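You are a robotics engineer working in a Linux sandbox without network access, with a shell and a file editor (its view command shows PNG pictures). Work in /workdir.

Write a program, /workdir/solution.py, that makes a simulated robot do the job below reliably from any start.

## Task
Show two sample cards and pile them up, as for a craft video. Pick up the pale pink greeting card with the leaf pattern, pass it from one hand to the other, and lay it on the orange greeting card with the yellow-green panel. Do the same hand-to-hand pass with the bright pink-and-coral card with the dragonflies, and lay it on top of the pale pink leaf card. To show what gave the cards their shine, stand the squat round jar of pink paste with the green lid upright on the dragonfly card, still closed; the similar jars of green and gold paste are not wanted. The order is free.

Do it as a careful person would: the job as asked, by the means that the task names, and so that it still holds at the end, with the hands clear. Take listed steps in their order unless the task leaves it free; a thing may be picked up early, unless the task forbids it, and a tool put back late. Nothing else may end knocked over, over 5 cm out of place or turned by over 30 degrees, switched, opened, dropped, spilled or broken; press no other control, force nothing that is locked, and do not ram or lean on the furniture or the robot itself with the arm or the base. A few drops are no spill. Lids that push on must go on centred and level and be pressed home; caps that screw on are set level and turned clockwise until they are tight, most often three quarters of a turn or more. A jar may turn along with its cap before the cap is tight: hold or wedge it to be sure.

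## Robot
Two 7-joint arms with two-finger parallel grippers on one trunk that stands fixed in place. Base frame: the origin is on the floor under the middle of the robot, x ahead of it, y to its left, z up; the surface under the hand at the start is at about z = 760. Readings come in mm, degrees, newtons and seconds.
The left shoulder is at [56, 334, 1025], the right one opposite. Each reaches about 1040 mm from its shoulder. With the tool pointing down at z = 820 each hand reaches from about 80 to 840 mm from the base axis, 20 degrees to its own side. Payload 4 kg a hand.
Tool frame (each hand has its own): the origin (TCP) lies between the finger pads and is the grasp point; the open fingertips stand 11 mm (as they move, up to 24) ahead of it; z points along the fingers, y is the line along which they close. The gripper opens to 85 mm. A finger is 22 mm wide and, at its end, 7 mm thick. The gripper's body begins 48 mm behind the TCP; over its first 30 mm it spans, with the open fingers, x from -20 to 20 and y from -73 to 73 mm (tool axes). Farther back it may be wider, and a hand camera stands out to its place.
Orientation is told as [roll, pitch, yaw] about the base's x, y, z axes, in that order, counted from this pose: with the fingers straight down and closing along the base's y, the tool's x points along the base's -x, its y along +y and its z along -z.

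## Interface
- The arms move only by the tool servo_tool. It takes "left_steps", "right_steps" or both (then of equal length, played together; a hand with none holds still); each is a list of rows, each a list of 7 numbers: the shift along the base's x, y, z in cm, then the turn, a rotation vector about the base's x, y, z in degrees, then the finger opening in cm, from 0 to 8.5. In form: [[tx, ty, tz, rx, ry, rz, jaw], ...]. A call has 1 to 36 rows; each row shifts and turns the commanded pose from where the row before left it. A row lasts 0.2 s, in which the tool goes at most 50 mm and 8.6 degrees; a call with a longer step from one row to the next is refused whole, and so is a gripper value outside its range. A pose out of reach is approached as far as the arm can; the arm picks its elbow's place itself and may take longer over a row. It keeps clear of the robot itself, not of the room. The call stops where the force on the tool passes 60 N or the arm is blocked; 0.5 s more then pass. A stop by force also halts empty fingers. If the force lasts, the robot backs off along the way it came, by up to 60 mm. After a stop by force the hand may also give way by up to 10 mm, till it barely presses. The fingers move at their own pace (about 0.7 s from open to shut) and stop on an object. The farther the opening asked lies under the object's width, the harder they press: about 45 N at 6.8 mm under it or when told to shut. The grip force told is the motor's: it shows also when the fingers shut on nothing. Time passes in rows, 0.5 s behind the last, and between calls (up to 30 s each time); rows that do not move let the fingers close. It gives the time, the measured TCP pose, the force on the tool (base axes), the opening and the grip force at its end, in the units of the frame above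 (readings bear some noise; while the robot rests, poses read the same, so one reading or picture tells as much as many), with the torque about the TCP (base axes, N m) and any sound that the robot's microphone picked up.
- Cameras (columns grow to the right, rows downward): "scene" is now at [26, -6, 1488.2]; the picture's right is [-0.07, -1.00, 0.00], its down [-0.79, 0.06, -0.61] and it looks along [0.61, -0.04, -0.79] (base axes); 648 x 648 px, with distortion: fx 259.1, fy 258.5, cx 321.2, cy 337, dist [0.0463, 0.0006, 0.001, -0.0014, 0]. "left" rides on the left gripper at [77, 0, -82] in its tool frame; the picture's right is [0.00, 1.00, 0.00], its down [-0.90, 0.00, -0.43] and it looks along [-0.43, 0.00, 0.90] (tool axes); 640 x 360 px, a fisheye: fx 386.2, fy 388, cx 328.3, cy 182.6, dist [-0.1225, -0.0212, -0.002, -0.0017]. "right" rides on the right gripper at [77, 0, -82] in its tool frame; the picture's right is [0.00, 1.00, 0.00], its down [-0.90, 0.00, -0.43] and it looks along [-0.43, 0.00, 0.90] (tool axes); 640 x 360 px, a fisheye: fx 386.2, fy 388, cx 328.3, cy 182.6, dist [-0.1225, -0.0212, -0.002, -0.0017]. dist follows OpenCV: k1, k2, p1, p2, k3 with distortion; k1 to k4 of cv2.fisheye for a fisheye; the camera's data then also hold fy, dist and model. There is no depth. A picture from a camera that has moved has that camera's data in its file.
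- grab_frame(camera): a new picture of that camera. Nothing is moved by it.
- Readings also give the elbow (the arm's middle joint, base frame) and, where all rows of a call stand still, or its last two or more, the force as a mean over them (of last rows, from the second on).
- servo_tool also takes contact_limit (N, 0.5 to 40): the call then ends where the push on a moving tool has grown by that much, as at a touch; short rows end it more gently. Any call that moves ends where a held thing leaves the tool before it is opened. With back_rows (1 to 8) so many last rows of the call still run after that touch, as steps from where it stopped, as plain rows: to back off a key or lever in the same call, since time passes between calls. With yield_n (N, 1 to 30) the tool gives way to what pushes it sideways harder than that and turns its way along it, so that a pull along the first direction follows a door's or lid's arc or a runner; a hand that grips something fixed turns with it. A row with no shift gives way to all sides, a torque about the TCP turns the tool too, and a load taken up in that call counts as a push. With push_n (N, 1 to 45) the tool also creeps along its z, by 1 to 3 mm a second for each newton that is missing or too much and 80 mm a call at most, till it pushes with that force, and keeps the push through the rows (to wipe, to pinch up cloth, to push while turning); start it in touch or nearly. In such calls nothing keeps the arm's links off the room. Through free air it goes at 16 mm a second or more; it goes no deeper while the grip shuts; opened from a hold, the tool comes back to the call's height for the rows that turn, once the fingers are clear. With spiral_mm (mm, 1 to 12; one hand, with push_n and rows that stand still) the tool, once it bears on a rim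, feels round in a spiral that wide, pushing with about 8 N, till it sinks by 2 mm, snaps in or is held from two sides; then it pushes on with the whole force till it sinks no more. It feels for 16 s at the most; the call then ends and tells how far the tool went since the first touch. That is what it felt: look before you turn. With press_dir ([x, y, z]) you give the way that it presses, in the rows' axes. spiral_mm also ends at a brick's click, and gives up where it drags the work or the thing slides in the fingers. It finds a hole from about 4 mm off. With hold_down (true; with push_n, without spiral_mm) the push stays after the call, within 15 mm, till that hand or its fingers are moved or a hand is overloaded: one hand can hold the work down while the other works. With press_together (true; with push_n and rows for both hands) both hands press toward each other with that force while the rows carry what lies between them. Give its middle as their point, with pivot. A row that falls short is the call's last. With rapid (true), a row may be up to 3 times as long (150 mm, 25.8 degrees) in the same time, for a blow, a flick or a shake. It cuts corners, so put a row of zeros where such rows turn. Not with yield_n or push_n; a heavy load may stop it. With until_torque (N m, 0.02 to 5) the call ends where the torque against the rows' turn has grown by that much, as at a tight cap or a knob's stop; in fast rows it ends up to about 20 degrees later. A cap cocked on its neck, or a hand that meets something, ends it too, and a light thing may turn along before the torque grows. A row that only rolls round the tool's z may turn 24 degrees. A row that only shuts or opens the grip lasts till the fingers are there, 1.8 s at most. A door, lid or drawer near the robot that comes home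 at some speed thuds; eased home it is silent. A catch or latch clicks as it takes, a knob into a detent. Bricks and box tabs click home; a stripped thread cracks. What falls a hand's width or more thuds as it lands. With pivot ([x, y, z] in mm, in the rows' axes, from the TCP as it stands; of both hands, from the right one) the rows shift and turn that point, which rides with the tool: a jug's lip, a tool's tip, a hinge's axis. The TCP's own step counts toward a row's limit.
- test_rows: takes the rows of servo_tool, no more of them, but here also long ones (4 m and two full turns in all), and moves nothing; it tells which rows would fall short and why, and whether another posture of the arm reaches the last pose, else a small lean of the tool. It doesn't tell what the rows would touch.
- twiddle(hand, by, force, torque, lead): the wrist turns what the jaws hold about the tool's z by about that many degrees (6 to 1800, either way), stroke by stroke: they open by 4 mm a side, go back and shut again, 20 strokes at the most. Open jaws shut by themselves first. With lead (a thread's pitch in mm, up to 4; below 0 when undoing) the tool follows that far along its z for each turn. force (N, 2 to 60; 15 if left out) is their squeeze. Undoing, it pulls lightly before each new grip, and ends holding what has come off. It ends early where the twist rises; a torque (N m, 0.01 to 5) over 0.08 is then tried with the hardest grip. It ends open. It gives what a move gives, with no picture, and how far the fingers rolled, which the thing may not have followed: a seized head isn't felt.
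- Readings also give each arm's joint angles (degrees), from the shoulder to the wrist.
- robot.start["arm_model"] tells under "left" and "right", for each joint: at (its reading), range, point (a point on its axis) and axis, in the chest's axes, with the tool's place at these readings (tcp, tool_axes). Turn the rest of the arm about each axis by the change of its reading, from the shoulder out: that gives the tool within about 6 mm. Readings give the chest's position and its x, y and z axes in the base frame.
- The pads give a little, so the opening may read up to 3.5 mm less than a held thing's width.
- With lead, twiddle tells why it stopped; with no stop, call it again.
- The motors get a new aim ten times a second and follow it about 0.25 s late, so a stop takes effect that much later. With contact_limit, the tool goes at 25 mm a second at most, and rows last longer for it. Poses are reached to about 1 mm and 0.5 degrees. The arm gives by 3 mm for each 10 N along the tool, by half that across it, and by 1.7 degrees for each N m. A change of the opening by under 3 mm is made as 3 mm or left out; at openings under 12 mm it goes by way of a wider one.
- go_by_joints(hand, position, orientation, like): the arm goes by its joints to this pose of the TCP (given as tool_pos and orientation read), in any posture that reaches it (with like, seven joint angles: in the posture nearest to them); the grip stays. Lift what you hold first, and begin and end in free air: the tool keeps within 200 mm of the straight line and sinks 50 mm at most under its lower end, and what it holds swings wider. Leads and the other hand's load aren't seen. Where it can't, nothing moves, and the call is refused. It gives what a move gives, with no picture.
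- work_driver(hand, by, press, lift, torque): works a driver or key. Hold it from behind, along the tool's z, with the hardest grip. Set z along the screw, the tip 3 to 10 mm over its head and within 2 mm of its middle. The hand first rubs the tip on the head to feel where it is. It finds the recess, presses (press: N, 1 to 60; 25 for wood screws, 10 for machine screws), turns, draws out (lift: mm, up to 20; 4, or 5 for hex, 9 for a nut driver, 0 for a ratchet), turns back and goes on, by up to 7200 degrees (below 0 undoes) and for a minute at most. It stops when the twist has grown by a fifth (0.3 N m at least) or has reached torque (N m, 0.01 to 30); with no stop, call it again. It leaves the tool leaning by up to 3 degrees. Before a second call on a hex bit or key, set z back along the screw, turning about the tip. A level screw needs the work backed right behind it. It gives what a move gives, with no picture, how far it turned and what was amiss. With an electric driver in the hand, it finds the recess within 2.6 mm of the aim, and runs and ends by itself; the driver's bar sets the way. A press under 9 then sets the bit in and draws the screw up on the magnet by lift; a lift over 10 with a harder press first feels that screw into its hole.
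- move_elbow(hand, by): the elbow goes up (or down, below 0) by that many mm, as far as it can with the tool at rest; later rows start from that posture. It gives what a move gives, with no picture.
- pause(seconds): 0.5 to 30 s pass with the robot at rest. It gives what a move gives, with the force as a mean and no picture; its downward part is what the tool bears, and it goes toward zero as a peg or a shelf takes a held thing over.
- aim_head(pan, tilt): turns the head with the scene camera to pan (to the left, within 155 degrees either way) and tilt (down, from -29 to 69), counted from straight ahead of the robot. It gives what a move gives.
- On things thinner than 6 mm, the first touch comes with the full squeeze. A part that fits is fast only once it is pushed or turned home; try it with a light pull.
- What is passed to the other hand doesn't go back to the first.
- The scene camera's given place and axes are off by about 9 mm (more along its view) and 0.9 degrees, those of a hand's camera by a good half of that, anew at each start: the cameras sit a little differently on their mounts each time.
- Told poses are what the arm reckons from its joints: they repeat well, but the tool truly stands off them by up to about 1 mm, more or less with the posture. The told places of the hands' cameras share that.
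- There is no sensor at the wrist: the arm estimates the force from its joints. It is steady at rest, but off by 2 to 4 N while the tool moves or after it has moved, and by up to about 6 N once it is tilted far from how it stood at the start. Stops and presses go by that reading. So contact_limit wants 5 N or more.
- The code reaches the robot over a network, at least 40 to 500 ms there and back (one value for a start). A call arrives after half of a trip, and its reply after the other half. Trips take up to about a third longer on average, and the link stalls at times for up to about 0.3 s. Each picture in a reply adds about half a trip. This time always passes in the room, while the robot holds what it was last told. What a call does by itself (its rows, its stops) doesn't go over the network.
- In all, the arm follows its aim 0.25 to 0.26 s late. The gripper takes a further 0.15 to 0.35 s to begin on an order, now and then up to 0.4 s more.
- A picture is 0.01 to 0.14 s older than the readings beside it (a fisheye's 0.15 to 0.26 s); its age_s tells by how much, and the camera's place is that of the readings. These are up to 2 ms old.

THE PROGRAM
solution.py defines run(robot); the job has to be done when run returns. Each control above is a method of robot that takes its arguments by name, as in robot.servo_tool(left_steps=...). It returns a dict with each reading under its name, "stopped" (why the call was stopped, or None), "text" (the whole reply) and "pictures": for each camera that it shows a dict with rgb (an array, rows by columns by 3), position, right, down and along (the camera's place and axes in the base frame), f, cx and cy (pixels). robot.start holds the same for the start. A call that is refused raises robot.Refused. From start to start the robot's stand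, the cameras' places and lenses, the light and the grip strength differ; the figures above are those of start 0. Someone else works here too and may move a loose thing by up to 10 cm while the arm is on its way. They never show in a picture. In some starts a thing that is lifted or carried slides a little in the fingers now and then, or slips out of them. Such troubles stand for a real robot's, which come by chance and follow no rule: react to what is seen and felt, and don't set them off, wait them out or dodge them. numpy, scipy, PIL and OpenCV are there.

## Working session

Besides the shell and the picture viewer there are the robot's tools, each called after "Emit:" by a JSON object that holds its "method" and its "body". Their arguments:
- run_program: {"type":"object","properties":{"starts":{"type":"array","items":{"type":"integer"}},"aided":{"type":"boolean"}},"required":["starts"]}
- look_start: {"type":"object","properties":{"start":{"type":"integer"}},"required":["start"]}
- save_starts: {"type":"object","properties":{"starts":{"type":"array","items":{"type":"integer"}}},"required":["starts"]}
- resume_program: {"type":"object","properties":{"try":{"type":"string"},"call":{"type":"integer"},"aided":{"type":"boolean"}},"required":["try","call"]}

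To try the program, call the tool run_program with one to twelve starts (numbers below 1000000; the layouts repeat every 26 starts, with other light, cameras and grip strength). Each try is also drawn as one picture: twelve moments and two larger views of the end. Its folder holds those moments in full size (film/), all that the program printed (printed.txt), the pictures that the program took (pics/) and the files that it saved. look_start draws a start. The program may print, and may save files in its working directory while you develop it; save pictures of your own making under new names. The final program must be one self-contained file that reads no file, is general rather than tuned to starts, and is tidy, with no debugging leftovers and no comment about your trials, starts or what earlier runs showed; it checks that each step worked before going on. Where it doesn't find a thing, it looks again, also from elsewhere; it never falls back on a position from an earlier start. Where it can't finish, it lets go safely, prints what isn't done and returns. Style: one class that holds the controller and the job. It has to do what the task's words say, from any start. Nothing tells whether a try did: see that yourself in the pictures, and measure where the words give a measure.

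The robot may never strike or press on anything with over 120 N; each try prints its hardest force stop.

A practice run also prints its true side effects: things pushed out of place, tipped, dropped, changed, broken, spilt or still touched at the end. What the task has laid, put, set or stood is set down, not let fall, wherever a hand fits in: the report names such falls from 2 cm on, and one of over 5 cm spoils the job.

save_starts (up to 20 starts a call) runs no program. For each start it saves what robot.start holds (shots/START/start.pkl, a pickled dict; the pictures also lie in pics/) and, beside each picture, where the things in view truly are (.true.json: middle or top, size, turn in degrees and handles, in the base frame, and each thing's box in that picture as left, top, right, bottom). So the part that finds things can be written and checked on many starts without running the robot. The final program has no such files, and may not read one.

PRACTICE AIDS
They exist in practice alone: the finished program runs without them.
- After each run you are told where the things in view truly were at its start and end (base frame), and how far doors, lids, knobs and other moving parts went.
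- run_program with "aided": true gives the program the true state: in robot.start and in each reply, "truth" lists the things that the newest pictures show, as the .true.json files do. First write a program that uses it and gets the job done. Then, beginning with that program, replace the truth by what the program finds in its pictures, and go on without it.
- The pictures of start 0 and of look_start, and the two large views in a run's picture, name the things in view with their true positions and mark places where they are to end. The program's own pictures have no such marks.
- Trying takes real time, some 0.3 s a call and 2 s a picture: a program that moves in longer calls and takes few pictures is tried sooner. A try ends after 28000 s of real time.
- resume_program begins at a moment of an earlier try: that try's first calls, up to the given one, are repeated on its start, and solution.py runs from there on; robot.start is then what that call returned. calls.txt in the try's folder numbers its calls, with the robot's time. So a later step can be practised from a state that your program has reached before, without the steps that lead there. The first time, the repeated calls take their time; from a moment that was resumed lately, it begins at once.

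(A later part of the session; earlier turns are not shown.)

```bash
cd /workdir; mkdir -p tmp; cat > tools_truth.py <<'E'
import json,pickle,sys
def truth(i):
    d={}
    for c in ['scene','right','left']:
        t=json.load(open(f'shots/{i}/pics/000_{c}.true.json'))
        for x in t['things']:
            d.setdefault((x['name'],tuple(x['centre'])),x)
    return list(d.values())
if __name__=='__main__':
    for i in range(40):
        s=pickle.load(open(f'shots/{i}/start.pkl','rb'))
        print('==',i,s['left_tool_pos'],s['right_tool_pos'],s['head pan, tilt'],s['chest position'])
        if i>=28: continue
        for x in sorted(truth(i),key=lambda x:x['name']):
            if any(k in x['name'] for k in ['card','jar','box']) and 'front' not in x['name']:
                print('   ',x['name'],x['centre'],x.get('size'),x.get('yaw'),x.get('tilt'),x.get('foot_top_z'))
E
python3 tools_truth.py
```

```text
== 0 [459.3, 291.6, 1039.9] [530.4, -117.5, 1006.4] [-4.2, 52.6] [0.1, 0.1, 1024.8]
    dragonfly greeting card [533.0, 182.0, 847.0] [133.0, 181.0, 1.0] -90.0 0 [847.0, 848.0]
    gift box [530.0, -50.0, 808.0] [131.0, 131.0, 97.0] -90.0 0 [760.0, 857.0]
    orange greeting card [777.0, 112.0, 767.0] [127.0, 157.0, 2.0] -111.0 0 [766.0, 768.0]
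    pale pink greeting card [500.0, -50.0, 857.0] [129.0, 169.0, 1.0] -90.0 0 [857.0, 858.0]
    wooden card rack [530.0, 200.0, 803.0] [170.0, 120.0, 87.0] -90.0 0 [760.0, 847.0]
== 1 [428.7, 167.3, 1093.8] [420.1, -186.5, 1101.4] [1.5, 48.6] [-0.0, 0.2, 1024.8]
    dragonfly greeting card [483.0, 82.0, 847.0] [133.0, 181.0, 1.0] -90.0 0 [847.0, 848.0]
    gift box [480.0, -150.0, 808.0] [131.0, 131.0, 97.0] -90.0 0 [760.0, 857.0]
    orange card flap [685.0, 25.0, 768.0] None None None None
    orange greeting card [727.0, 12.0, 767.0] [127.0, 157.0, 2.0] -111.0 0 [766.0, 768.0]
    pale pink greeting card [450.0, -150.0, 857.0] [129.0, 169.0, 1.0] -90.0 0 [857.0, 858.0]
    pink mousse jar [857.0, -109.0, 784.0] [66.0, 66.0, 36.0] -88.0 0 [766.0, 802.0]
    wooden card rack [480.0, 100.0, 803.0] [170.0, 120.0, 87.0] -90.0 0 [760.0, 847.0]
== 2 [422.6, 182.6, 1086.5] [423.4, -180.2, 1085.1] [-8.4, 44.5] [0.1, 0.1, 1024.9]
    dragonfly greeting card [483.0, 133.0, 847.0] [133.0, 181.0, 1.0] -90.0 0 [847.0, 848.0]
    gift box [480.0, -100.0, 808.0] [131.0, 131.0, 97.0] -90.0 0 [760.0, 857.0]
    orange greeting card [727.0, 62.0, 767.0] [127.0, 157.0, 2.0] -111.0 0 [766.0, 768.0]
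    pale pink greeting card [450.0, -100.0, 857.0] [129.0, 169.0, 1.0] -90.0 0 [857.0, 858.0]
    pink mousse jar [857.0, -59.0, 784.0] [66.0, 66.0, 36.0] -88.0 0 [766.0, 802.0]
    wooden card rack [480.0, 150.0, 803.0] [170.0, 120.0, 87.0] -90.0 0 [760.0, 847.0]
== 3 [415.2, 197.2, 1081.5] [511.6, -182.9, 999.5] [18.2, 43.3] [0.1, -0.1, 1024.7]
    dragonfly greeting card [533.0, 183.0, 847.0] [133.0, 181.0, 1.0] -90.0 0 [847.0, 848.0]
    gift box [530.0, -50.0, 808.0] [131.0, 131.0, 97.0] -90.0 0 [760.0, 857.0]
    orange greeting card [777.0, 112.0, 767.0] [127.0, 157.0, 2.0] -111.0 0 [766.0, 768.0]
    pale pink greeting card [500.0, -50.0, 857.0] [129.0, 169.0, 1.0] -90.0 0 [857.0, 858.0]
    pink mousse jar [907.0, -9.0, 784.0] [66.0, 66.0, 36.0] -88.0 0 [766.0, 802.0]
    wooden card rack [530.0, 200.0, 803.0] [170.0, 120.0, 87.0] -90.0 0 [760.0, 847.0]
== 4 [446.1, 110.5, 1041.8] [470.1, -273.3, 1017.9] [-3.5, 53.8] [-0.0, 0.1, 1024.9]
    dragonfly greeting card [483.0, 82.0, 847.0] [133.0, 181.0, 1.0] -90.0 0 [847.0, 848.0]
    gift box [480.0, -150.0, 808.0] [131.0, 131.0, 97.0] -90.0 0 [760.0, 857.0]
    orange greeting card [727.0, 12.0, 767.0] [127.0, 157.0, 2.0] -111.0 0 [766.0, 768.0]
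    pale pink greeting card [450.0, -150.0, 857.0] [129.0, 169.0, 1.0] -90.0 0 [857.0, 858.0]
    pink mousse jar [857.0, -109.0, 784.0] [66.0, 66.0, 36.0] -88.0 0 [766.0, 802.0]
    wooden card rack [480.0, 100.0, 803.0] [170.0, 120.0, 87.0] -90.0 0 [760.0, 847.0]
== 5 [435.2, 149.9, 1060.0] [487.3, -243.0, 1018.6] [7.9, 59.4] [0.1, -0.1, 1024.8]
    dragonfly greeting card [483.0, 132.0, 847.0] [133.0, 181.0, 1.0] -90.0 0 [847.0, 848.0]
    gift box [480.0, -100.0, 808.0] [131.0, 131.0, 97.0] -90.0 0 [760.0, 857.0]
    orange greeting card [727.0, 62.0, 767.0] [127.0, 157.0, 2.0] -111.0 0 [766.0, 768.0]
    pale pink greeting card [450.0, -100.0, 857.0] [129.0, 169.0, 1.0] -90.0 0 [857.0, 858.0]
    pink mousse jar [857.0, -59.0, 784.0] [66.0, 66.0, 36.0] -88.0 0 [766.0, 802.0]
    wooden card rack [480.0, 150.0, 803.0] [170.0, 120.0, 87.0] -90.0 0 [760.0, 847.0]
== 6 [489.8, 235.7, 1058.5] [516.1, -169.3, 1014.3] [5.2, 51.2] [-0.0, -0.1, 1024.7]
    dragonfly greeting card [533.0, 182.0, 847.0] [133.0, 181.0, 1.0] -90.0 0 [847.0, 848.0]
    gift box [530.0, -50.0, 808.0] [131.0, 131.0, 97.0] -90.0 0 [760.0, 857.0]
    orange greeting card [777.0, 112.0, 767.0] [127.0, 157.0, 2.0] -111.0 0 [766.0, 768.0]
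    pale pink greeting card [500.0, -50.0, 857.0] [129.0, 169.0, 1.0] -90.0 0 [857.0, 858.0]
    pink mousse jar [907.0, -9.0, 784.0] [66.0, 66.0, 36.0] -88.0 0 [766.0, 802.0]
    wooden card rack [530.0, 200.0, 803.0] [170.0, 120.0, 87.0] -90.0 0 [760.0, 847.0]
== 7 [509.7, 188.4, 1029.9] [458.7, -291.4, 1036.4] [6.2, 44.2] [0.0, 0.1, 1024.7]
    dragonfly greeting card [483.0, 82.0, 847.0] [133.0, 181.0, 1.0] -90.0 0 [847.0, 848.0]
    gift box [480.0, -150.0, 808.0] [131.0, 131.0, 97.0] -90.0 0 [760.0, 857.0]
    orange card flap [685.0, 25.0, 768.0] None None None None
    orange greeting card [727.0, 12.0, 767.0] [127.0, 157.0, 2.0] -111.0 0 [766.0, 768.0]
    pale pink greeting card [450.0, -150.0, 857.0] [129.0, 169.0, 1.0] -90.0 0 [857.0, 858.0]
    pink mousse jar [857.0, -109.0, 784.0] [66.0, 66.0, 36.0] -88.0 0 [766.0, 802.0]
    wooden card rack [480.0, 100.0, 803.0] [170.0, 120.0, 87.0] -90.0 0 [760.0, 847.0]
== 8 [426.6, 171.6, 1089.7] [492.8, -229.4, 1030.3] [-2.8, 58.4] [0.2, 0.0, 1024.7]
    dragonfly greeting card [483.0, 132.0, 847.0] [133.0, 181.0, 1.0] -90.0 0 [847.0, 848.0]
    gift box [480.0, -100.0, 808.0] [131.0, 131.0, 97.0] -90.0 0 [760.0, 857.0]
    orange greeting card [727.0, 62.0, 767.0] [127.0, 157.0, 2.0] -111.0 0 [766.0, 768.0]
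    pale pink greeting card [450.0, -100.0, 857.0] [129.0, 169.0, 1.0] -90.0 0 [857.0, 858.0]
    pink mousse jar [857.0, -59.0, 784.0] [66.0, 66.0, 36.0] -88.0 0 [766.0, 802.0]
    wooden card rack [480.0, 150.0, 803.0] [170.0, 120.0, 87.0] -90.0 0 [760.0, 847.0]
== 9 [483.2, 248.5, 1031.1] [443.3, -121.9, 1083.0] [2.6, 55.6] [-0.2, -0.1, 1024.8]
    dragonfly greeting card [533.0, 182.0, 847.0] [133.0, 181.0, 1.0] -90.0 0 [847.0, 848.0]
    gift box [530.0, -50.0, 808.0] [131.0, 131.0, 97.0] -90.0 0 [760.0, 857.0]
    orange card flap [735.0, 125.0, 768.0] None None None None
    orange greeting card [777.0, 112.0, 767.0] [127.0, 157.0, 2.0] -111.0 0 [766.0, 768.0]
    pale pink greeting card [500.0, -50.0, 857.0] [129.0, 169.0, 1.0] -90.0 0 [857.0, 858.0]
    pink mousse jar [907.0, -9.0, 784.0] [66.0, 66.0, 36.0] -88.0 0 [766.0, 802.0]
    wooden card rack [530.0, 200.0, 803.0] [170.0, 120.0, 87.0] -90.0 0 [760.0, 847.0]
== 10 [424.6, 175.7, 1104.4] [506.6, -196.6, 1038.2] [-7.3, 52.7] [0.0, 0.1, 1024.7]
    dragonfly greeting card [483.0, 82.0, 847.0] [133.0, 181.0, 1.0] -90.0 0 [847.0, 848.0]
    gift box [480.0, -150.0, 808.0] [131.0, 131.0, 97.0] -90.0 0 [760.0, 857.0]
    orange greeting card [727.0, 12.0, 767.0] [127.0, 157.0, 2.0] -111.0 0 [766.0, 768.0]
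    pale pink greeting card [450.0, -150.0, 857.0] [129.0, 169.0, 1.0] -90.0 0 [857.0, 858.0]
    pink mousse jar [857.0, -109.0, 784.0] [66.0, 66.0, 36.0] -88.0 0 [766.0, 802.0]
    wooden card rack [480.0, 100.0, 803.0] [170.0, 120.0, 87.0] -90.0 0 [760.0, 847.0]
== 11 [422.2, 182.6, 1103.4] [441.4, -128.2, 1054.3] [6.3, 44.1] [0.1, -0.0, 1024.9]
    dragonfly greeting card [483.0, 132.0, 847.0] [133.0, 181.0, 1.0] -90.0 0 [847.0, 848.0]
    gift box [480.0, -100.0, 808.0] [131.0, 131.0, 97.0] -90.0 0 [760.0, 857.0]
    orange greeting card [727.0, 62.0, 767.0] [127.0, 157.0, 2.0] -111.0 0 [766.0, 768.0]
    pale pink greeting card [450.0, -100.0, 857.0] [129.0, 169.0, 1.0] -90.0 0 [857.0, 858.0]
    pink mousse jar [857.0, -59.0, 784.0] [66.0, 66.0, 36.0] -88.0 0 [766.0, 802.0]
    wooden card rack [480.0, 150.0, 803.0] [170.0, 120.0, 87.0] -90.0 0 [760.0, 847.0]
== 12 [451.8, 304.0, 1031.9] [447.7, -104.6, 1101.5] [3.1, 50.3] [-0.0, -0.0, 1024.5]
    dragonfly greeting card [533.0, 182.0, 847.0] [133.0, 181.0, 1.0] -90.0 0 [847.0, 848.0]
    gift box [530.0, -50.0, 808.0] [131.0, 131.0, 97.0] -90.0 0 [760.0, 857.0]
    orange greeting card [777.0, 112.0, 767.0] [127.0, 157.0, 2.0] -111.0 0 [766.0, 768.0]
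    pale pink greeting card [500.0, -50.0, 857.0] [129.0, 169.0, 1.0] -90.0 0 [857.0, 858.0]
    pink mousse jar [907.0, -9.0, 784.0] [66.0, 66.0, 36.0] -88.0 0 [766.0, 802.0]
    wooden card rack [530.0, 200.0, 803.0] [170.0, 120.0, 87.0] -90.0 0 [760.0, 847.0]
== 13 [430.8, 160.9, 1060.7] [480.4, -254.7, 1046.3] [-3.9, 47.3] [0.1, -0.0, 1024.8]
    dragonfly greeting card [483.0, 82.0, 847.0] [133.0, 181.0, 1.0] -90.0 0 [847.0, 848.0]
    gift box [480.0, -150.0, 808.0] [131.0, 131.0, 97.0] -90.0 0 [760.0, 857.0]
    orange greeting card [727.0, 12.0, 767.0] [127.0, 157.0, 2.0] -111.0 0 [766.0, 768.0]
    pale pink greeting card [450.0, -150.0, 857.0] [129.0, 169.0, 1.0] -90.0 0 [857.0, 858.0]
    pink mousse jar [857.0, -109.0, 784.0] [66.0, 66.0, 36.0] -88.0 0 [766.0, 802.0]
    wooden card rack [480.0, 100.0, 803.0] [170.0, 120.0, 87.0] -90.0 0 [760.0, 847.0]
== 14 [481.0, 253.7, 1063.5] [489.5, -236.2, 1030.8] [-0.4, 49.0] [-0.0, 0.0, 1024.8]
    dragonfly greeting card [483.0, 132.0, 847.0] [133.0, 181.0, 1.0] -90.0 0 [847.0, 848.0]
    gift box [480.0, -100.0, 808.0] [131.0, 131.0, 97.0] -90.0 0 [760.0, 857.0]
    orange greeting card [727.0, 62.0, 767.0] [127.0, 157.0, 2.0] -111.0 0 [766.0, 768.0]
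    pale pink greeting card [450.0, -100.0, 857.0] [129.0, 169.0, 1.0] -90.0 0 [857.0, 858.0]
    pink mousse jar [857.0, -59.0, 784.0] [66.0, 66.0, 36.0] -88.0 0 [766.0, 802.0]
    wooden card rack [480.0, 150.0, 803.0] [170.0, 120.0, 87.0] -90.0 0 [760.0, 847.0]
== 15 [513.0, 181.8, 1019.0] [503.1, -205.9, 1000.6] [10.9, 58.7] [-0.0, -0.1, 1024.8]
    dragonfly greeting card [483.0, 132.0, 847.0] [133.0, 181.0, 1.0] -90.0 0 [847.0, 848.0]
    gift box [480.0, -100.0, 808.0] [131.0, 131.0, 97.0] -90.0 0 [760.0, 857.0]
    orange greeting card [727.0, 62.0, 767.0] [127.0, 157.0, 2.0] -111.0 0 [766.0, 768.0]
    pale pink greeting card [450.0, -100.0, 857.0] [129.0, 169.0, 1.0] -90.0 0 [857.0, 858.0]
    pink mousse jar [857.0, -59.0, 784.0] [66.0, 66.0, 36.0] -88.0 0 [766.0, 802.0]
    wooden card rack [480.0, 150.0, 803.0] [170.0, 120.0, 87.0] -90.0 0 [760.0, 847.0]
== 16 [433.1, 154.3, 1097.0] [423.2, -180.5, 1089.9] [3.9, 44.5] [0.0, 0.0, 1024.9]
    dragonfly greeting card [483.0, 132.0, 847.0] [133.0, 181.0, 1.0] -90.0 0 [847.0, 848.0]
    gift box [480.0, -100.0, 808.0] [131.0, 131.0, 97.0] -90.0 0 [760.0, 857.0]
    orange card flap [685.0, 75.0, 768.0] None None None None
    orange greeting card [727.0, 62.0, 767.0] [127.0, 157.0, 2.0] -111.0 0 [766.0, 768.0]
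    pale pink greeting card [450.0, -100.0, 857.0] [129.0, 169.0, 1.0] -90.0 0 [857.0, 858.0]
    pink mousse jar [857.0, -59.0, 784.0] [66.0, 66.0, 36.0] -88.0 0 [766.0, 802.0]
    wooden card rack [480.0, 150.0, 803.0] [170.0, 120.0, 87.0] -90.0 0 [760.0, 847.0]
== 17 [417.3, 192.8, 1089.8] [419.4, -188.9, 1105.9] [7.0, 48.1] [0.0, 0.0, 1024.8]
    dragonfly greeting card [483.0, 133.0, 847.0] [133.0, 181.0, 1.0] -90.0 0 [847.0, 848.0]
    gift box [480.0, -100.0, 808.0] [131.0, 131.0, 97.0] -90.0 0 [760.0, 857.0]
    orange card flap [685.0, 75.0, 768.0] None None None None
    orange greeting card [727.0, 62.0, 767.0] [127.0, 157.0, 2.0] -111.0 0 [766.0, 768.0]
    pale pink greeting card [450.0, -100.0, 857.0] [129.0, 169.0, 1.0] -90.0 0 [857.0, 858.0]
    pink mousse jar [857.0, -59.0, 784.0] [66.0, 66.0, 36.0] -88.0 0 [766.0, 802.0]
    wooden card rack [480.0, 150.0, 803.0] [170.0, 120.0, 87.0] -90.0 0 [760.0, 847.0]
== 18 [507.4, 287.7, 1035.5] [409.7, -208.7, 1094.2] [-9.2, 45.7] [0.0, -0.0, 1024.8]
    dragonfly greeting card [483.0, 132.0, 847.0] [133.0, 181.0, 1.0] -90.0 0 [847.0, 848.0]
    gift box [480.0, -100.0, 808.0] [131.0, 131.0, 97.0] -90.0 0 [760.0, 857.0]
    orange card flap [685.0, 75.0, 768.0] None None None None
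    orange greeting card [727.0, 62.0, 767.0] [127.0, 157.0, 2.0] -111.0 0 [766.0, 768.0]
    pale pink greeting card [450.0, -100.0, 857.0] [129.0, 169.0, 1.0] -90.0 0 [857.0, 858.0]
    pink mousse jar [857.0, -59.0, 784.0] [66.0, 66.0, 36.0] -88.0 0 [766.0, 802.0]
    wooden card rack [480.0, 150.0, 803.0] [170.0, 120.0, 87.0] -90.0 0 [760.0, 847.0]
== 19 [475.3, 264.8, 1003.5] [433.6, -153.1, 1077.1] [-7.0, 44.3] [0.1, 0.0, 1024.8]
    dragonfly greeting card [483.0, 133.0, 847.0] [133.0, 181.0, 1.0] -90.0 0 [847.0, 848.0]
    gift box [480.0, -100.0, 808.0] [131.0, 131.0, 97.0] -90.0 0 [760.0, 857.0]
    orange card flap [685.0, 75.0, 768.0] None None None None
    orange greeting card [727.0, 62.0, 767.0] [127.0, 157.0, 2.0] -111.0 0 [766.0, 768.0]
    pale pink greeting card [450.0, -100.0, 857.0] [129.0, 169.0, 1.0] -90.0 0 [857.0, 858.0]
    pink mousse jar [857.0, -59.0, 784.0] [66.0, 66.0, 36.0] -88.0 0 [766.0, 802.0]
    wooden card rack [480.0, 150.0, 803.0] [170.0, 120.0, 87.0] -90.0 0 [760.0, 847.0]
== 20 [416.9, 194.5, 1071.5] [440.8, -133.3, 1083.0] [-10.3, 56.6] [-0.1, -0.1, 1024.9]
    dragonfly greeting card [483.0, 133.0, 847.0] [133.0, 181.0, 1.0] -90.0 0 [847.0, 848.0]
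    gift box [480.0, -100.0, 808.0] [131.0, 131.0, 97.0] -90.0 0 [760.0, 857.0]
    orange greeting card [727.0, 62.0, 767.0] [127.0, 157.0, 2.0] -111.0 0 [766.0, 768.0]
    pale pink greeting card [450.0, -100.0, 857.0] [129.0, 169.0, 1.0] -90.0 0 [857.0, 858.0]
    pink mousse jar [857.0, -59.0, 784.0] [66.0, 66.0, 36.0] -88.0 0 [766.0, 802.0]
    wooden card rack [480.0, 150.0, 803.0] [170.0, 120.0, 87.0] -90.0 0 [760.0, 847.0]
== 21 [496.8, 220.5, 1043.7] [441.6, -127.4, 1053.8] [-9.1, 47.0] [0.0, 0.0, 1024.7]
    dragonfly greeting card [483.0, 132.0, 847.0] [133.0, 181.0, 1.0] -90.0 0 [847.0, 848.0]
    gift box [480.0, -100.0, 808.0] [131.0, 131.0, 97.0] -90.0 0 [760.0, 857.0]
    orange card flap [685.0, 75.0, 768.0] None None None None
    orange greeting card [727.0, 62.0, 767.0] [127.0, 157.0, 2.0] -111.0 0 [766.0, 768.0]
    pale pink greeting card [450.0, -100.0, 857.0] [129.0, 169.0, 1.0] -90.0 0 [857.0, 858.0]
    wooden card rack [480.0, 150.0, 803.0] [170.0, 120.0, 87.0] -90.0 0 [760.0, 847.0]
== 22 [513.8, 174.9, 1032.0] [427.1, -169.9, 1063.3] [5.6, 59.5] [0.2, -0.0, 1024.8]
    dragonfly greeting card [483.0, 133.0, 847.0] [133.0, 181.0, 1.0] -90.0 0 [847.0, 848.0]
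    gift box [480.0, -100.0, 808.0] [131.0, 131.0, 97.0] -90.0 0 [760.0, 857.0]
    orange card flap [685.0, 75.0, 768.0] None None None None
    orange greeting card [727.0, 62.0, 767.0] [127.0, 157.0, 2.0] -111.0 0 [766.0, 768.0]
    pale pink greeting card [450.0, -100.0, 857.0] [129.0, 169.0, 1.0] -90.0 0 [857.0, 858.0]
    pink mousse jar [857.0, -59.0, 784.0] [66.0, 66.0, 36.0] -88.0 0 [766.0, 802.0]
    wooden card rack [480.0, 150.0, 803.0] [170.0, 120.0, 87.0] -90.0 0 [760.0, 847.0]
== 23 [492.5, 230.1, 1009.9] [499.8, -213.3, 1011.3] [-5.2, 55.8] [0.2, 0.1, 1024.8]
    dragonfly greeting card [483.0, 132.0, 847.0] [133.0, 181.0, 1.0] -90.0 0 [847.0, 848.0]
    gift box [480.0, -100.0, 808.0] [131.0, 131.0, 97.0] -90.0 0 [760.0, 857.0]
    orange greeting card [727.0, 62.0, 767.0] [127.0, 157.0, 2.0] -111.0 0 [766.0, 768.0]
    pale pink greeting card [450.0, -100.0, 857.0] [129.0, 169.0, 1.0] -90.0 0 [857.0, 858.0]
    pink mousse jar [857.0, -59.0, 784.0] [66.0, 66.0, 36.0] -88.0 0 [766.0, 802.0]
    wooden card rack [480.0, 150.0, 803.0] [170.0, 120.0, 87.0] -90.0 0 [760.0, 847.0]
== 24 [522.4, 254.7, 998.8] [409.1, -209.8, 1106.7] [-6.6, 42.7] [0.1, -0.1, 1024.7]
    dragonfly greeting card [483.0, 132.0, 847.0] [133.0, 181.0, 1.0] -90.0 0 [847.0, 848.0]
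    gift box [480.0, -100.0, 808.0] [131.0, 131.0, 97.0] -90.0 0 [760.0, 857.0]
    orange card flap [685.0, 75.0, 768.0] None None None None
    orange greeting card [727.0, 62.0, 767.0] [127.0, 157.0, 2.0] -111.0 0 [766.0, 768.0]
    pale pink greeting card [450.0, -100.0, 857.0] [129.0, 169.0, 1.0] -90.0 0 [857.0, 858.0]
    pink mousse jar [857.0, -59.0, 784.0] [66.0, 66.0, 36.0] -88.0 0 [766.0, 802.0]
    wooden card rack [480.0, 150.0, 803.0] [170.0, 120.0, 87.0] -90.0 0 [760.0, 847.0]
== 25 [477.0, 260.9, 1034.8] [421.7, -184.0, 1091.4] [-5.1, 46.3] [0.0, 0.1, 1024.7]
    dragonfly greeting card [483.0, 132.0, 847.0] [133.0, 181.0, 1.0] -90.0 0 [847.0, 848.0]
    gift box [480.0, -100.0, 808.0] [131.0, 131.0, 97.0] -90.0 0 [760.0, 857.0]
    orange card flap [685.0, 75.0, 768.0] None None None None
    orange greeting card [727.0, 62.0, 767.0] [127.0, 157.0, 2.0] -111.0 0 [766.0, 768.0]
    pale pink greeting card [450.0, -100.0, 857.0] [129.0, 169.0, 1.0] -90.0 0 [857.0, 858.0]
    pink mousse jar [857.0, -59.0, 784.0] [66.0, 66.0, 36.0] -88.0 0 [766.0, 802.0]
    wooden card rack [480.0, 150.0, 803.0] [170.0, 120.0, 87.0] -90.0 0 [760.0, 847.0]
== 26 [421.1, 186.4, 1088.1] [437.6, -142.2, 1071.2] [9.9, 48.1] [0.0, 0.1, 1024.8]
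    dragonfly greeting card [533.0, 182.0, 847.0] [133.0, 181.0, 1.0] -90.0 0 [847.0, 848.0]
    gift box [530.0, -50.0, 808.0] [131.0, 131.0, 97.0] -90.0 0 [760.0, 857.0]
    orange greeting card [777.0, 112.0, 767.0] [127.0, 157.0, 2.0] -111.0 0 [766.0, 768.0]
    pale pink greeting card [500.0, -50.0, 857.0] [129.0, 169.0, 1.0] -90.0 0 [857.0, 858.0]
    pink mousse jar [907.0, -9.0, 784.0] [66.0, 66.0, 36.0] -88.0 0 [766.0, 802.0]
    wooden card rack [530.0, 200.0, 803.0] [170.0, 120.0, 87.0] -90.0 0 [760.0, 847.0]
== 27 [436.8, 143.2, 1088.5] [470.5, -272.0, 1072.1] [-12.7, 46.7] [0.1, 0.2, 1024.8]
    dragonfly greeting card [483.0, 82.0, 847.0] [133.0, 181.0, 1.0] -90.0 0 [847.0, 848.0]
    gift box [480.0, -150.0, 808.0] [131.0, 131.0, 97.0] -90.0 0 [760.0, 857.0]
    orange greeting card [727.0, 12.0, 767.0] [127.0, 157.0, 2.0] -111.0 0 [766.0, 768.0]
    pale pink greeting card [450.0, -150.0, 857.0] [129.0, 169.0, 1.0] -90.0 0 [857.0, 858.0]
    pink mousse jar [857.0, -109.0, 784.0] [66.0, 66.0, 36.0] -88.0 0 [766.0, 802.0]
    wooden card rack [480.0, 100.0, 803.0] [170.0, 120.0, 87.0] -90.0 0 [760.0, 847.0]
== 28 [431.3, 158.7, 1060.2] [428.4, -165.9, 1083.8] [4.1, 41.9] [-0.0, -0.2, 1024.6]
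== 29 [424.0, 178.2, 1077.0] [437.4, -141.3, 1104.8] [6.0, 53.3] [-0.1, 0.1, 1024.9]
== 30 [437.7, 140.9, 1068.4] [493.9, -228.3, 1039.7] [-16.0, 59.2] [-0.0, -0.1, 1024.6]
== 31 [490.2, 233.0, 1025.3] [508.3, -192.4, 1028.9] [0.5, 52.3] [0.1, 0.1, 1024.7]
== 32 [498.2, 217.4, 1052.4] [438.3, -137.7, 1060.1] [-4.3, 49.6] [0.0, -0.0, 1024.7]
== 33 [515.6, 171.8, 1024.4] [462.1, -285.9, 1066.0] [-10.4, 53.2] [0.1, -0.2, 1024.9]
== 34 [415.9, 195.2, 1078.1] [432.1, -156.3, 1084.7] [-9.1, 52.4] [0.1, -0.0, 1024.8]
== 35 [463.1, 283.7, 1029.1] [522.7, -147.1, 1034.5] [9.6, 43.8] [-0.0, 0.1, 1025.0]
== 36 [502.5, 206.6, 1058.9] [422.2, -182.5, 1082.4] [-1.9, 53.0] [0.1, -0.1, 1024.8]
== 37 [487.8, 239.5, 1045.7] [514.7, -174.5, 1035.0] [-2.6, 49.2] [-0.0, -0.1, 1024.7]
== 38 [475.7, 262.1, 1068.6] [449.5, -98.1, 1047.5] [-1.8, 44.7] [-0.0, 0.1, 1024.5]
== 39 [510.0, 187.6, 1037.3] [484.5, -246.0, 1070.8] [-4.0, 42.5] [-0.0, 0.2, 1024.6]
```

```bash
cd /workdir; python3 -c "
import cv2,numpy as np
ims=[]
for i in range(12):
    im=cv2.imread(f'shots/{i}/pics/000_scene.png')
    c=im[200:420,120:520]
    c=cv2.resize(c,None,fx=1.6,fy=1.6,interpolation=cv2.INTER_CUBIC)
    cv2.putText(c,str(i),(5,25),0,0.8,(0,255,255),2)
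    ims.append(c)
cv2.imwrite('tmp/m.png',np.vstack([np.hstack(ims[i:i+3]) for i in range(0,12,3)]))
"
```

```text
(no output)
```

View /workdir/tmp/m.png

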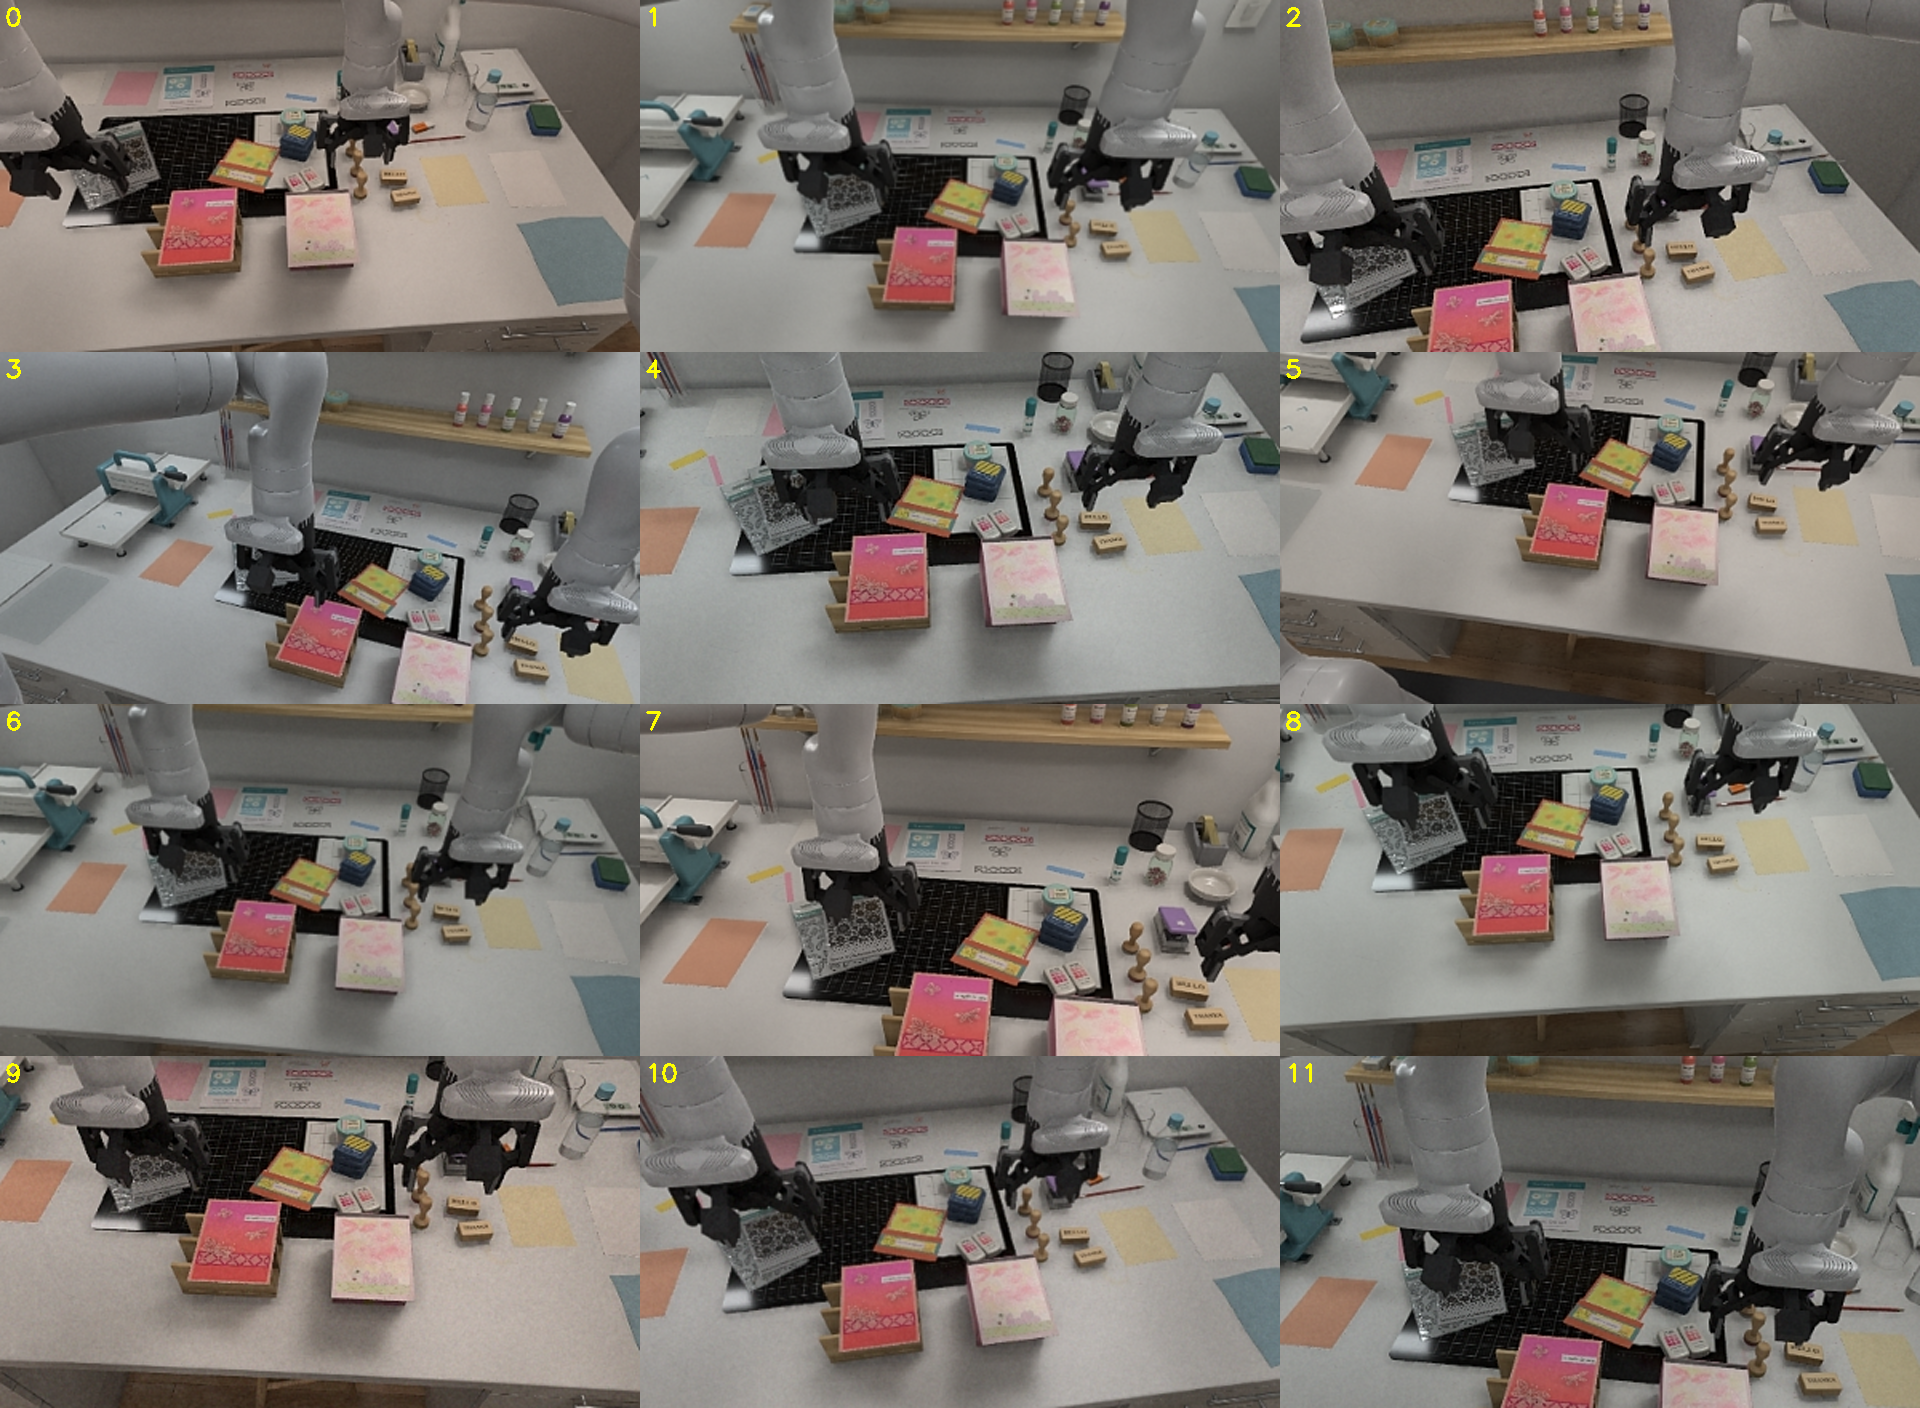

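```bash
cd /workdir; python3 -c "
from tools_truth import truth
import numpy as np
allt={}
for i in range(40):
    t=truth(i)
    o=[x for x in t if x['name']=='gift box'][0]['centre']
    off=np.array([480-o[0],-100-o[1],0])
    for x in t:
        c=np.array(x['centre'])+off
        k=(x['name'],tuple(np.round(c/20)))
        if k not in allt:
            y={a:b for a,b in x.items() if a not in('box','centre','name')}
            allt[k]=(x['name'],c.tolist(),y,i)
for k in sorted(allt): print(allt[k])
"
```

```text
('coral dye ink pad', [656.0, -94.0, 773.0], {'size': [39.0, 67.0, 13.0], 'yaw': -66.0, 'tilt': 0, 'foot_top_z': [766.0, 779.0]}, 0)
('coral dye pad lid', [656.0, -94.0, 778.0], {'size': [39.0, 68.0, 12.0], 'yaw': -66.0, 'tilt': 0, 'foot_top_z': [772.0, 784.0]}, 0)
('dragonfly greeting card', [483.0, 132.0, 847.0], {'size': [133.0, 181.0, 1.0], 'yaw': -90.0, 'tilt': 0, 'foot_top_z': [847.0, 848.0]}, 0)
('dragonfly greeting card front', [483.0, 132.0, 849.0], {'handles': [[533.0, 116.0, 849.0]], 'moves': 'turns', 'axis': [-1.0, 0.0, 0.0], 'pivot': [533.0, 249.0, 848.0], 'now': -0.0, 'shut_open': [0.0, 178.0]}, 0)
('flower embossing folder', [739.0, 354.0, 772.0], {'size': [126.0, 170.0, 1.0], 'yaw': -68.0, 'tilt': 0, 'foot_top_z': [771.0, 773.0]}, 18)
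('flower folder flap', [739.0, 354.0, 774.0], {'handles': [[660.0, 323.0, 774.0]], 'moves': 'turns', 'axis': [-0.37, 0.93, 0.0], 'pivot': [818.0, 386.0, 773.0], 'now': -0.0, 'shut_open': [0.0, 178.0]}, 18)
('flower folder sleeve', [769.0, 366.0, 773.0], {'size': [132.0, 236.0, 5.0], 'yaw': -68.0, 'tilt': 0, 'foot_top_z': [771.0, 776.0]}, 24)
('gift box', [480.0, -100.0, 808.0], {'size': [131.0, 131.0, 97.0], 'yaw': -90.0, 'tilt': 0, 'foot_top_z': [760.0, 857.0]}, 0)
('glass craft mat', [745.0, 147.0, 763.0], {'size': [605.0, 370.0, 6.0], 'yaw': -90.0, 'tilt': 0, 'foot_top_z': [760.0, 766.0]}, 9)
('leaf embossing folder', [707.0, 389.0, 767.0], {'size': [126.0, 170.0, 1.0], 'yaw': -59.0, 'tilt': 0, 'foot_top_z': [767.0, 768.0]}, 18)
('leaf folder flap', [707.0, 389.0, 769.0], {'handles': [[634.0, 296.0, 769.0]], 'moves': 'turns', 'axis': [-0.51, 0.86, 0.0], 'pivot': [780.0, 382.0, 768.0], 'now': -0.0, 'shut_open': [0.0, 178.0]}, 7)
('leaf folder sleeve', [734.0, 405.0, 768.0], {'size': [132.0, 236.0, 5.0], 'yaw': -59.0, 'tilt': 0, 'foot_top_z': [766.0, 771.0]}, 18)
('orange card flap', [685.0, 75.0, 768.0], {'handles': [[719.0, 15.0, 769.0]], 'moves': 'turns', 'axis': [-0.36, -0.93, 0.0], 'pivot': [653.0, 40.0, 768.0], 'now': -0.0, 'shut_open': [0.0, 178.0]}, 1)
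('orange greeting card', [727.0, 62.0, 767.0], {'size': [127.0, 157.0, 2.0], 'yaw': -111.0, 'tilt': 0, 'foot_top_z': [766.0, 768.0]}, 0)
('pale pink greeting card', [450.0, -100.0, 857.0], {'size': [129.0, 169.0, 1.0], 'yaw': -90.0, 'tilt': 0, 'foot_top_z': [857.0, 858.0]}, 0)
('pale pink greeting card front', [450.0, -100.0, 859.0], {'handles': [[500.0, -115.0, 859.0]], 'moves': 'turns', 'axis': [-1.0, 0.0, 0.0], 'pivot': [500.0, 14.0, 858.0], 'now': -0.0, 'shut_open': [0.0, 178.0]}, 0)
('pink blending tool', [680.0, -205.0, 796.0], {'size': [32.0, 32.0, 73.0], 'yaw': -90.0, 'tilt': 0, 'foot_top_z': [760.0, 833.0]}, 0)
('pink dye ink pad', [639.0, -57.0, 773.0], {'size': [39.0, 67.0, 13.0], 'yaw': -66.0, 'tilt': 0, 'foot_top_z': [766.0, 779.0]}, 0)
('pink dye pad lid', [639.0, -57.0, 778.0], {'size': [39.0, 68.0, 12.0], 'yaw': -66.0, 'tilt': 0, 'foot_top_z': [772.0, 784.0]}, 0)
('pink mousse jar', [857.0, -59.0, 784.0], {'size': [66.0, 66.0, 36.0], 'yaw': -88.0, 'tilt': 0, 'foot_top_z': [766.0, 802.0]}, 1)
('white blending tool', [750.0, -202.0, 796.0], {'size': [32.0, 32.0, 73.0], 'yaw': -90.0, 'tilt': 0, 'foot_top_z': [760.0, 833.0]}, 0)
('wooden card rack', [480.0, 150.0, 803.0], {'size': [170.0, 120.0, 87.0], 'yaw': -90.0, 'tilt': 0, 'foot_top_z': [760.0, 847.0]}, 0)
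('wooden stamp', [585.0, -305.0, 772.0], {'size': [62.0, 34.0, 25.0], 'yaw': -82.0, 'tilt': 0, 'foot_top_z': [760.0, 785.0]}, 0)
('wooden stamp', [650.0, -290.0, 772.0], {'size': [62.0, 34.0, 25.0], 'yaw': -96.0, 'tilt': 0, 'foot_top_z': [760.0, 785.0]}, 0)
('yellow blending tool', [610.0, -205.0, 796.0], {'size': [32.0, 32.0, 73.0], 'yaw': -90.0, 'tilt': 0, 'foot_top_z': [760.0, 833.0]}, 0)
```

Emit:
{"method": "look_start", "body": {"start": 3}}

```text
time_s: 0.0
left_tool_pos: [415.2, 197.2, 1081.5]
left_orientation: [0.0, 0.1, 0.0]
left_ft_force: [0.0, 0.0, 0.0]
left_ft_torque: [0.0, 0.0, 0.0]
left_finger_gap: 85.3
left_grasp_force: 0.0
left_joint angles: [1.2, 10.8, -23.4, 88.9, 4.3, 81.3, 155.0]
left_elbow: [137.1, 333.9, 1438.8]
right_tool_pos: [511.6, -182.9, 999.5]
right_orientation: [0.0, 0.0, 0.0]
right_ft_force: [0.0, 0.0, 0.0]
right_ft_torque: [0.0, 0.0, 0.0]
right_finger_gap: 85.3
right_grasp_force: 0.0
right_joint angles: [-10.8, 32.5, -48.0, 82.2, 24.3, 76.0, 141.4]
right_elbow: [276.8, -379.0, 1381.9]
chest position: [0.1, -0.1, 1024.7]
chest axes: [[1.0, 0.0, 0.0], [0.0, 1.0, 0.0], [0.0, 0.0, 1.0]]
head pan, tilt: [18.2, 43.3]
pictures: runs/003_start3/pics/000_scene.png, runs/003_start3/pics/000_right.png, runs/003_start3/pics/000_left.png
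```

```bash
cd /workdir; mkdir -p dev; cat > dev/base.py <<'E'
import numpy as np, cv2, pickle
from scipy.spatial.transform import Rotation as Rot
R0=np.diag([-1.,1.,-1.])
def unit(v):
    v=np.asarray(v,float); return v/np.linalg.norm(v)
def frame(az,pitch,roll=0):
    """tool z at azimuth az, pitch below horizontal; roll 0: camera on top; roll>0 turns about tool z"""
    a,p=np.radians([az,pitch])
    z=np.array([np.cos(a)*np.cos(p),np.sin(a)*np.cos(p),-np.sin(p)])
    x=np.array([np.cos(a)*np.sin(p),np.sin(a)*np.sin(p),np.cos(p)])
    R=np.column_stack([x,np.cross(z,x),z])
    return R@Rot.from_euler('z',roll,degrees=True).as_matrix()
def rpy(R): return Rot.from_matrix(R@R0.T).as_euler('xyz',degrees=True)
class B:
    def __init__(s,robot):
        s.r=robot; s.last=robot.start; s.jaw={h:min(8.5,robot.start[h+'_finger_gap']/10) for h in('left','right')}; s.n=0
    def pose(s,h):
        return np.array(s.last[h+'_tool_pos'],float),Rot.from_euler('xyz',s.last[h+'_orientation'],degrees=True).as_matrix()@R0
    def show(s,tag=''):
        L=s.last
        print(tag,'t',L['time_s'],'stopped',L['stopped'])
        for h in('left','right'):
            print('   ',h,L[h+'_tool_pos'],L[h+'_orientation'],'F',L[h+'_ft_force'],'gap',L[h+'_finger_gap'],L[h+'_grasp_force'],'q',L[h+'_joint angles'])
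    def rows(s,h,way,v=40,w=8,jaw=None):
        p,R=s.pose(h); out=[]
        if jaw is not None: s.jaw[h]=jaw
        for q,Q in way:
            q=np.array(q,float)
            rv=Rot.from_matrix(Q@R.T).as_rotvec(degrees=True)
            n=max(1,int(np.ceil(max(np.linalg.norm(q-p)/v,np.linalg.norm(rv)/w))))
            out+=[[*((q-p)/n/10),*(rv/n),s.jaw[h]]]*n
            p,R=q,Q
        return [[float(x) for x in r] for r in out]
    def move(s,left=None,right=None,v=40,w=8,jl=None,jr=None,**kw):
        rows={}
        if left: rows['left']=s.rows('left',left,v,w,jl)
        if right: rows['right']=s.rows('right',right,v,w,jr)
        n=max(len(r) for r in rows.values())
        for h in rows: rows[h]+=[[0]*6+[s.jaw[h]]]*(n-len(rows[h]))
        for i in range(0,n,36):
            s.last=s.r.servo_tool(**{h+'_steps':r[i:i+36] for h,r in rows.items()},**kw)
            if s.last['stopped']: break
        return s.last
    def grip(s,h,jaw,n=5):
        s.jaw[h]=jaw
        s.last=s.r.servo_tool(**{h+'_steps':[[0]*6+[jaw]]*n}); return s.last
    def pic(s,cam):
        r=s.r.grab_frame(camera=cam); return r
E
cat > dev/e1.py <<'E'
def run(robot):
    b=B(robot)
    print([k for k in dir(robot) if not k.startswith('_')])
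    pl,Rl=b.pose('left'); pr,Rr=b.pose('right')
    for sgn in (1,-1):
        r=robot.test_rows(left_steps=[[0,0,0,0,0,sgn*170,8.5]]); print(sgn,r['text'])
    r=b.move(left=[([450,300,1050],frame(0,90,90)),([560,250,1020],frame(-20,65))],right=[([450,-250,1050],frame(0,90,90)),([520,-200,1020],frame(20,65))])
    print(r['text']); print(r.keys()); print(r['pictures'].keys())
    r=b.pic('left'); print(r['text']); print(r.keys())
    b.pic('scene')
    b.move(left=[([760,100,950],frame(-20,55))]); b.show(); b.pic('left')
    b.move(left=[([830,100,880],frame(-55,40))]); b.show(); b.pic('left')
    b.move(left=[([600,300,1000],frame(-20,55))]); b.show(); b.pic('left')
    b.move(right=[([800,-120,930],frame(40,45))]); b.show(); b.pic('right')
    b.move(right=[([520,-50,1000],frame(20,65))]); b.show(); b.pic('right')
    b.move(right=[([350,-50,920],frame(20,15))]); b.show(); b.pic('right')
    b.move(left=[([450,300,1000],frame(-20,40)),([370,220,900],frame(-20,15))]); b.show(); b.pic('left')
    b.pic('scene')
E
cat dev/base.py dev/e1.py > solution.py
```

```text
(no output)
```

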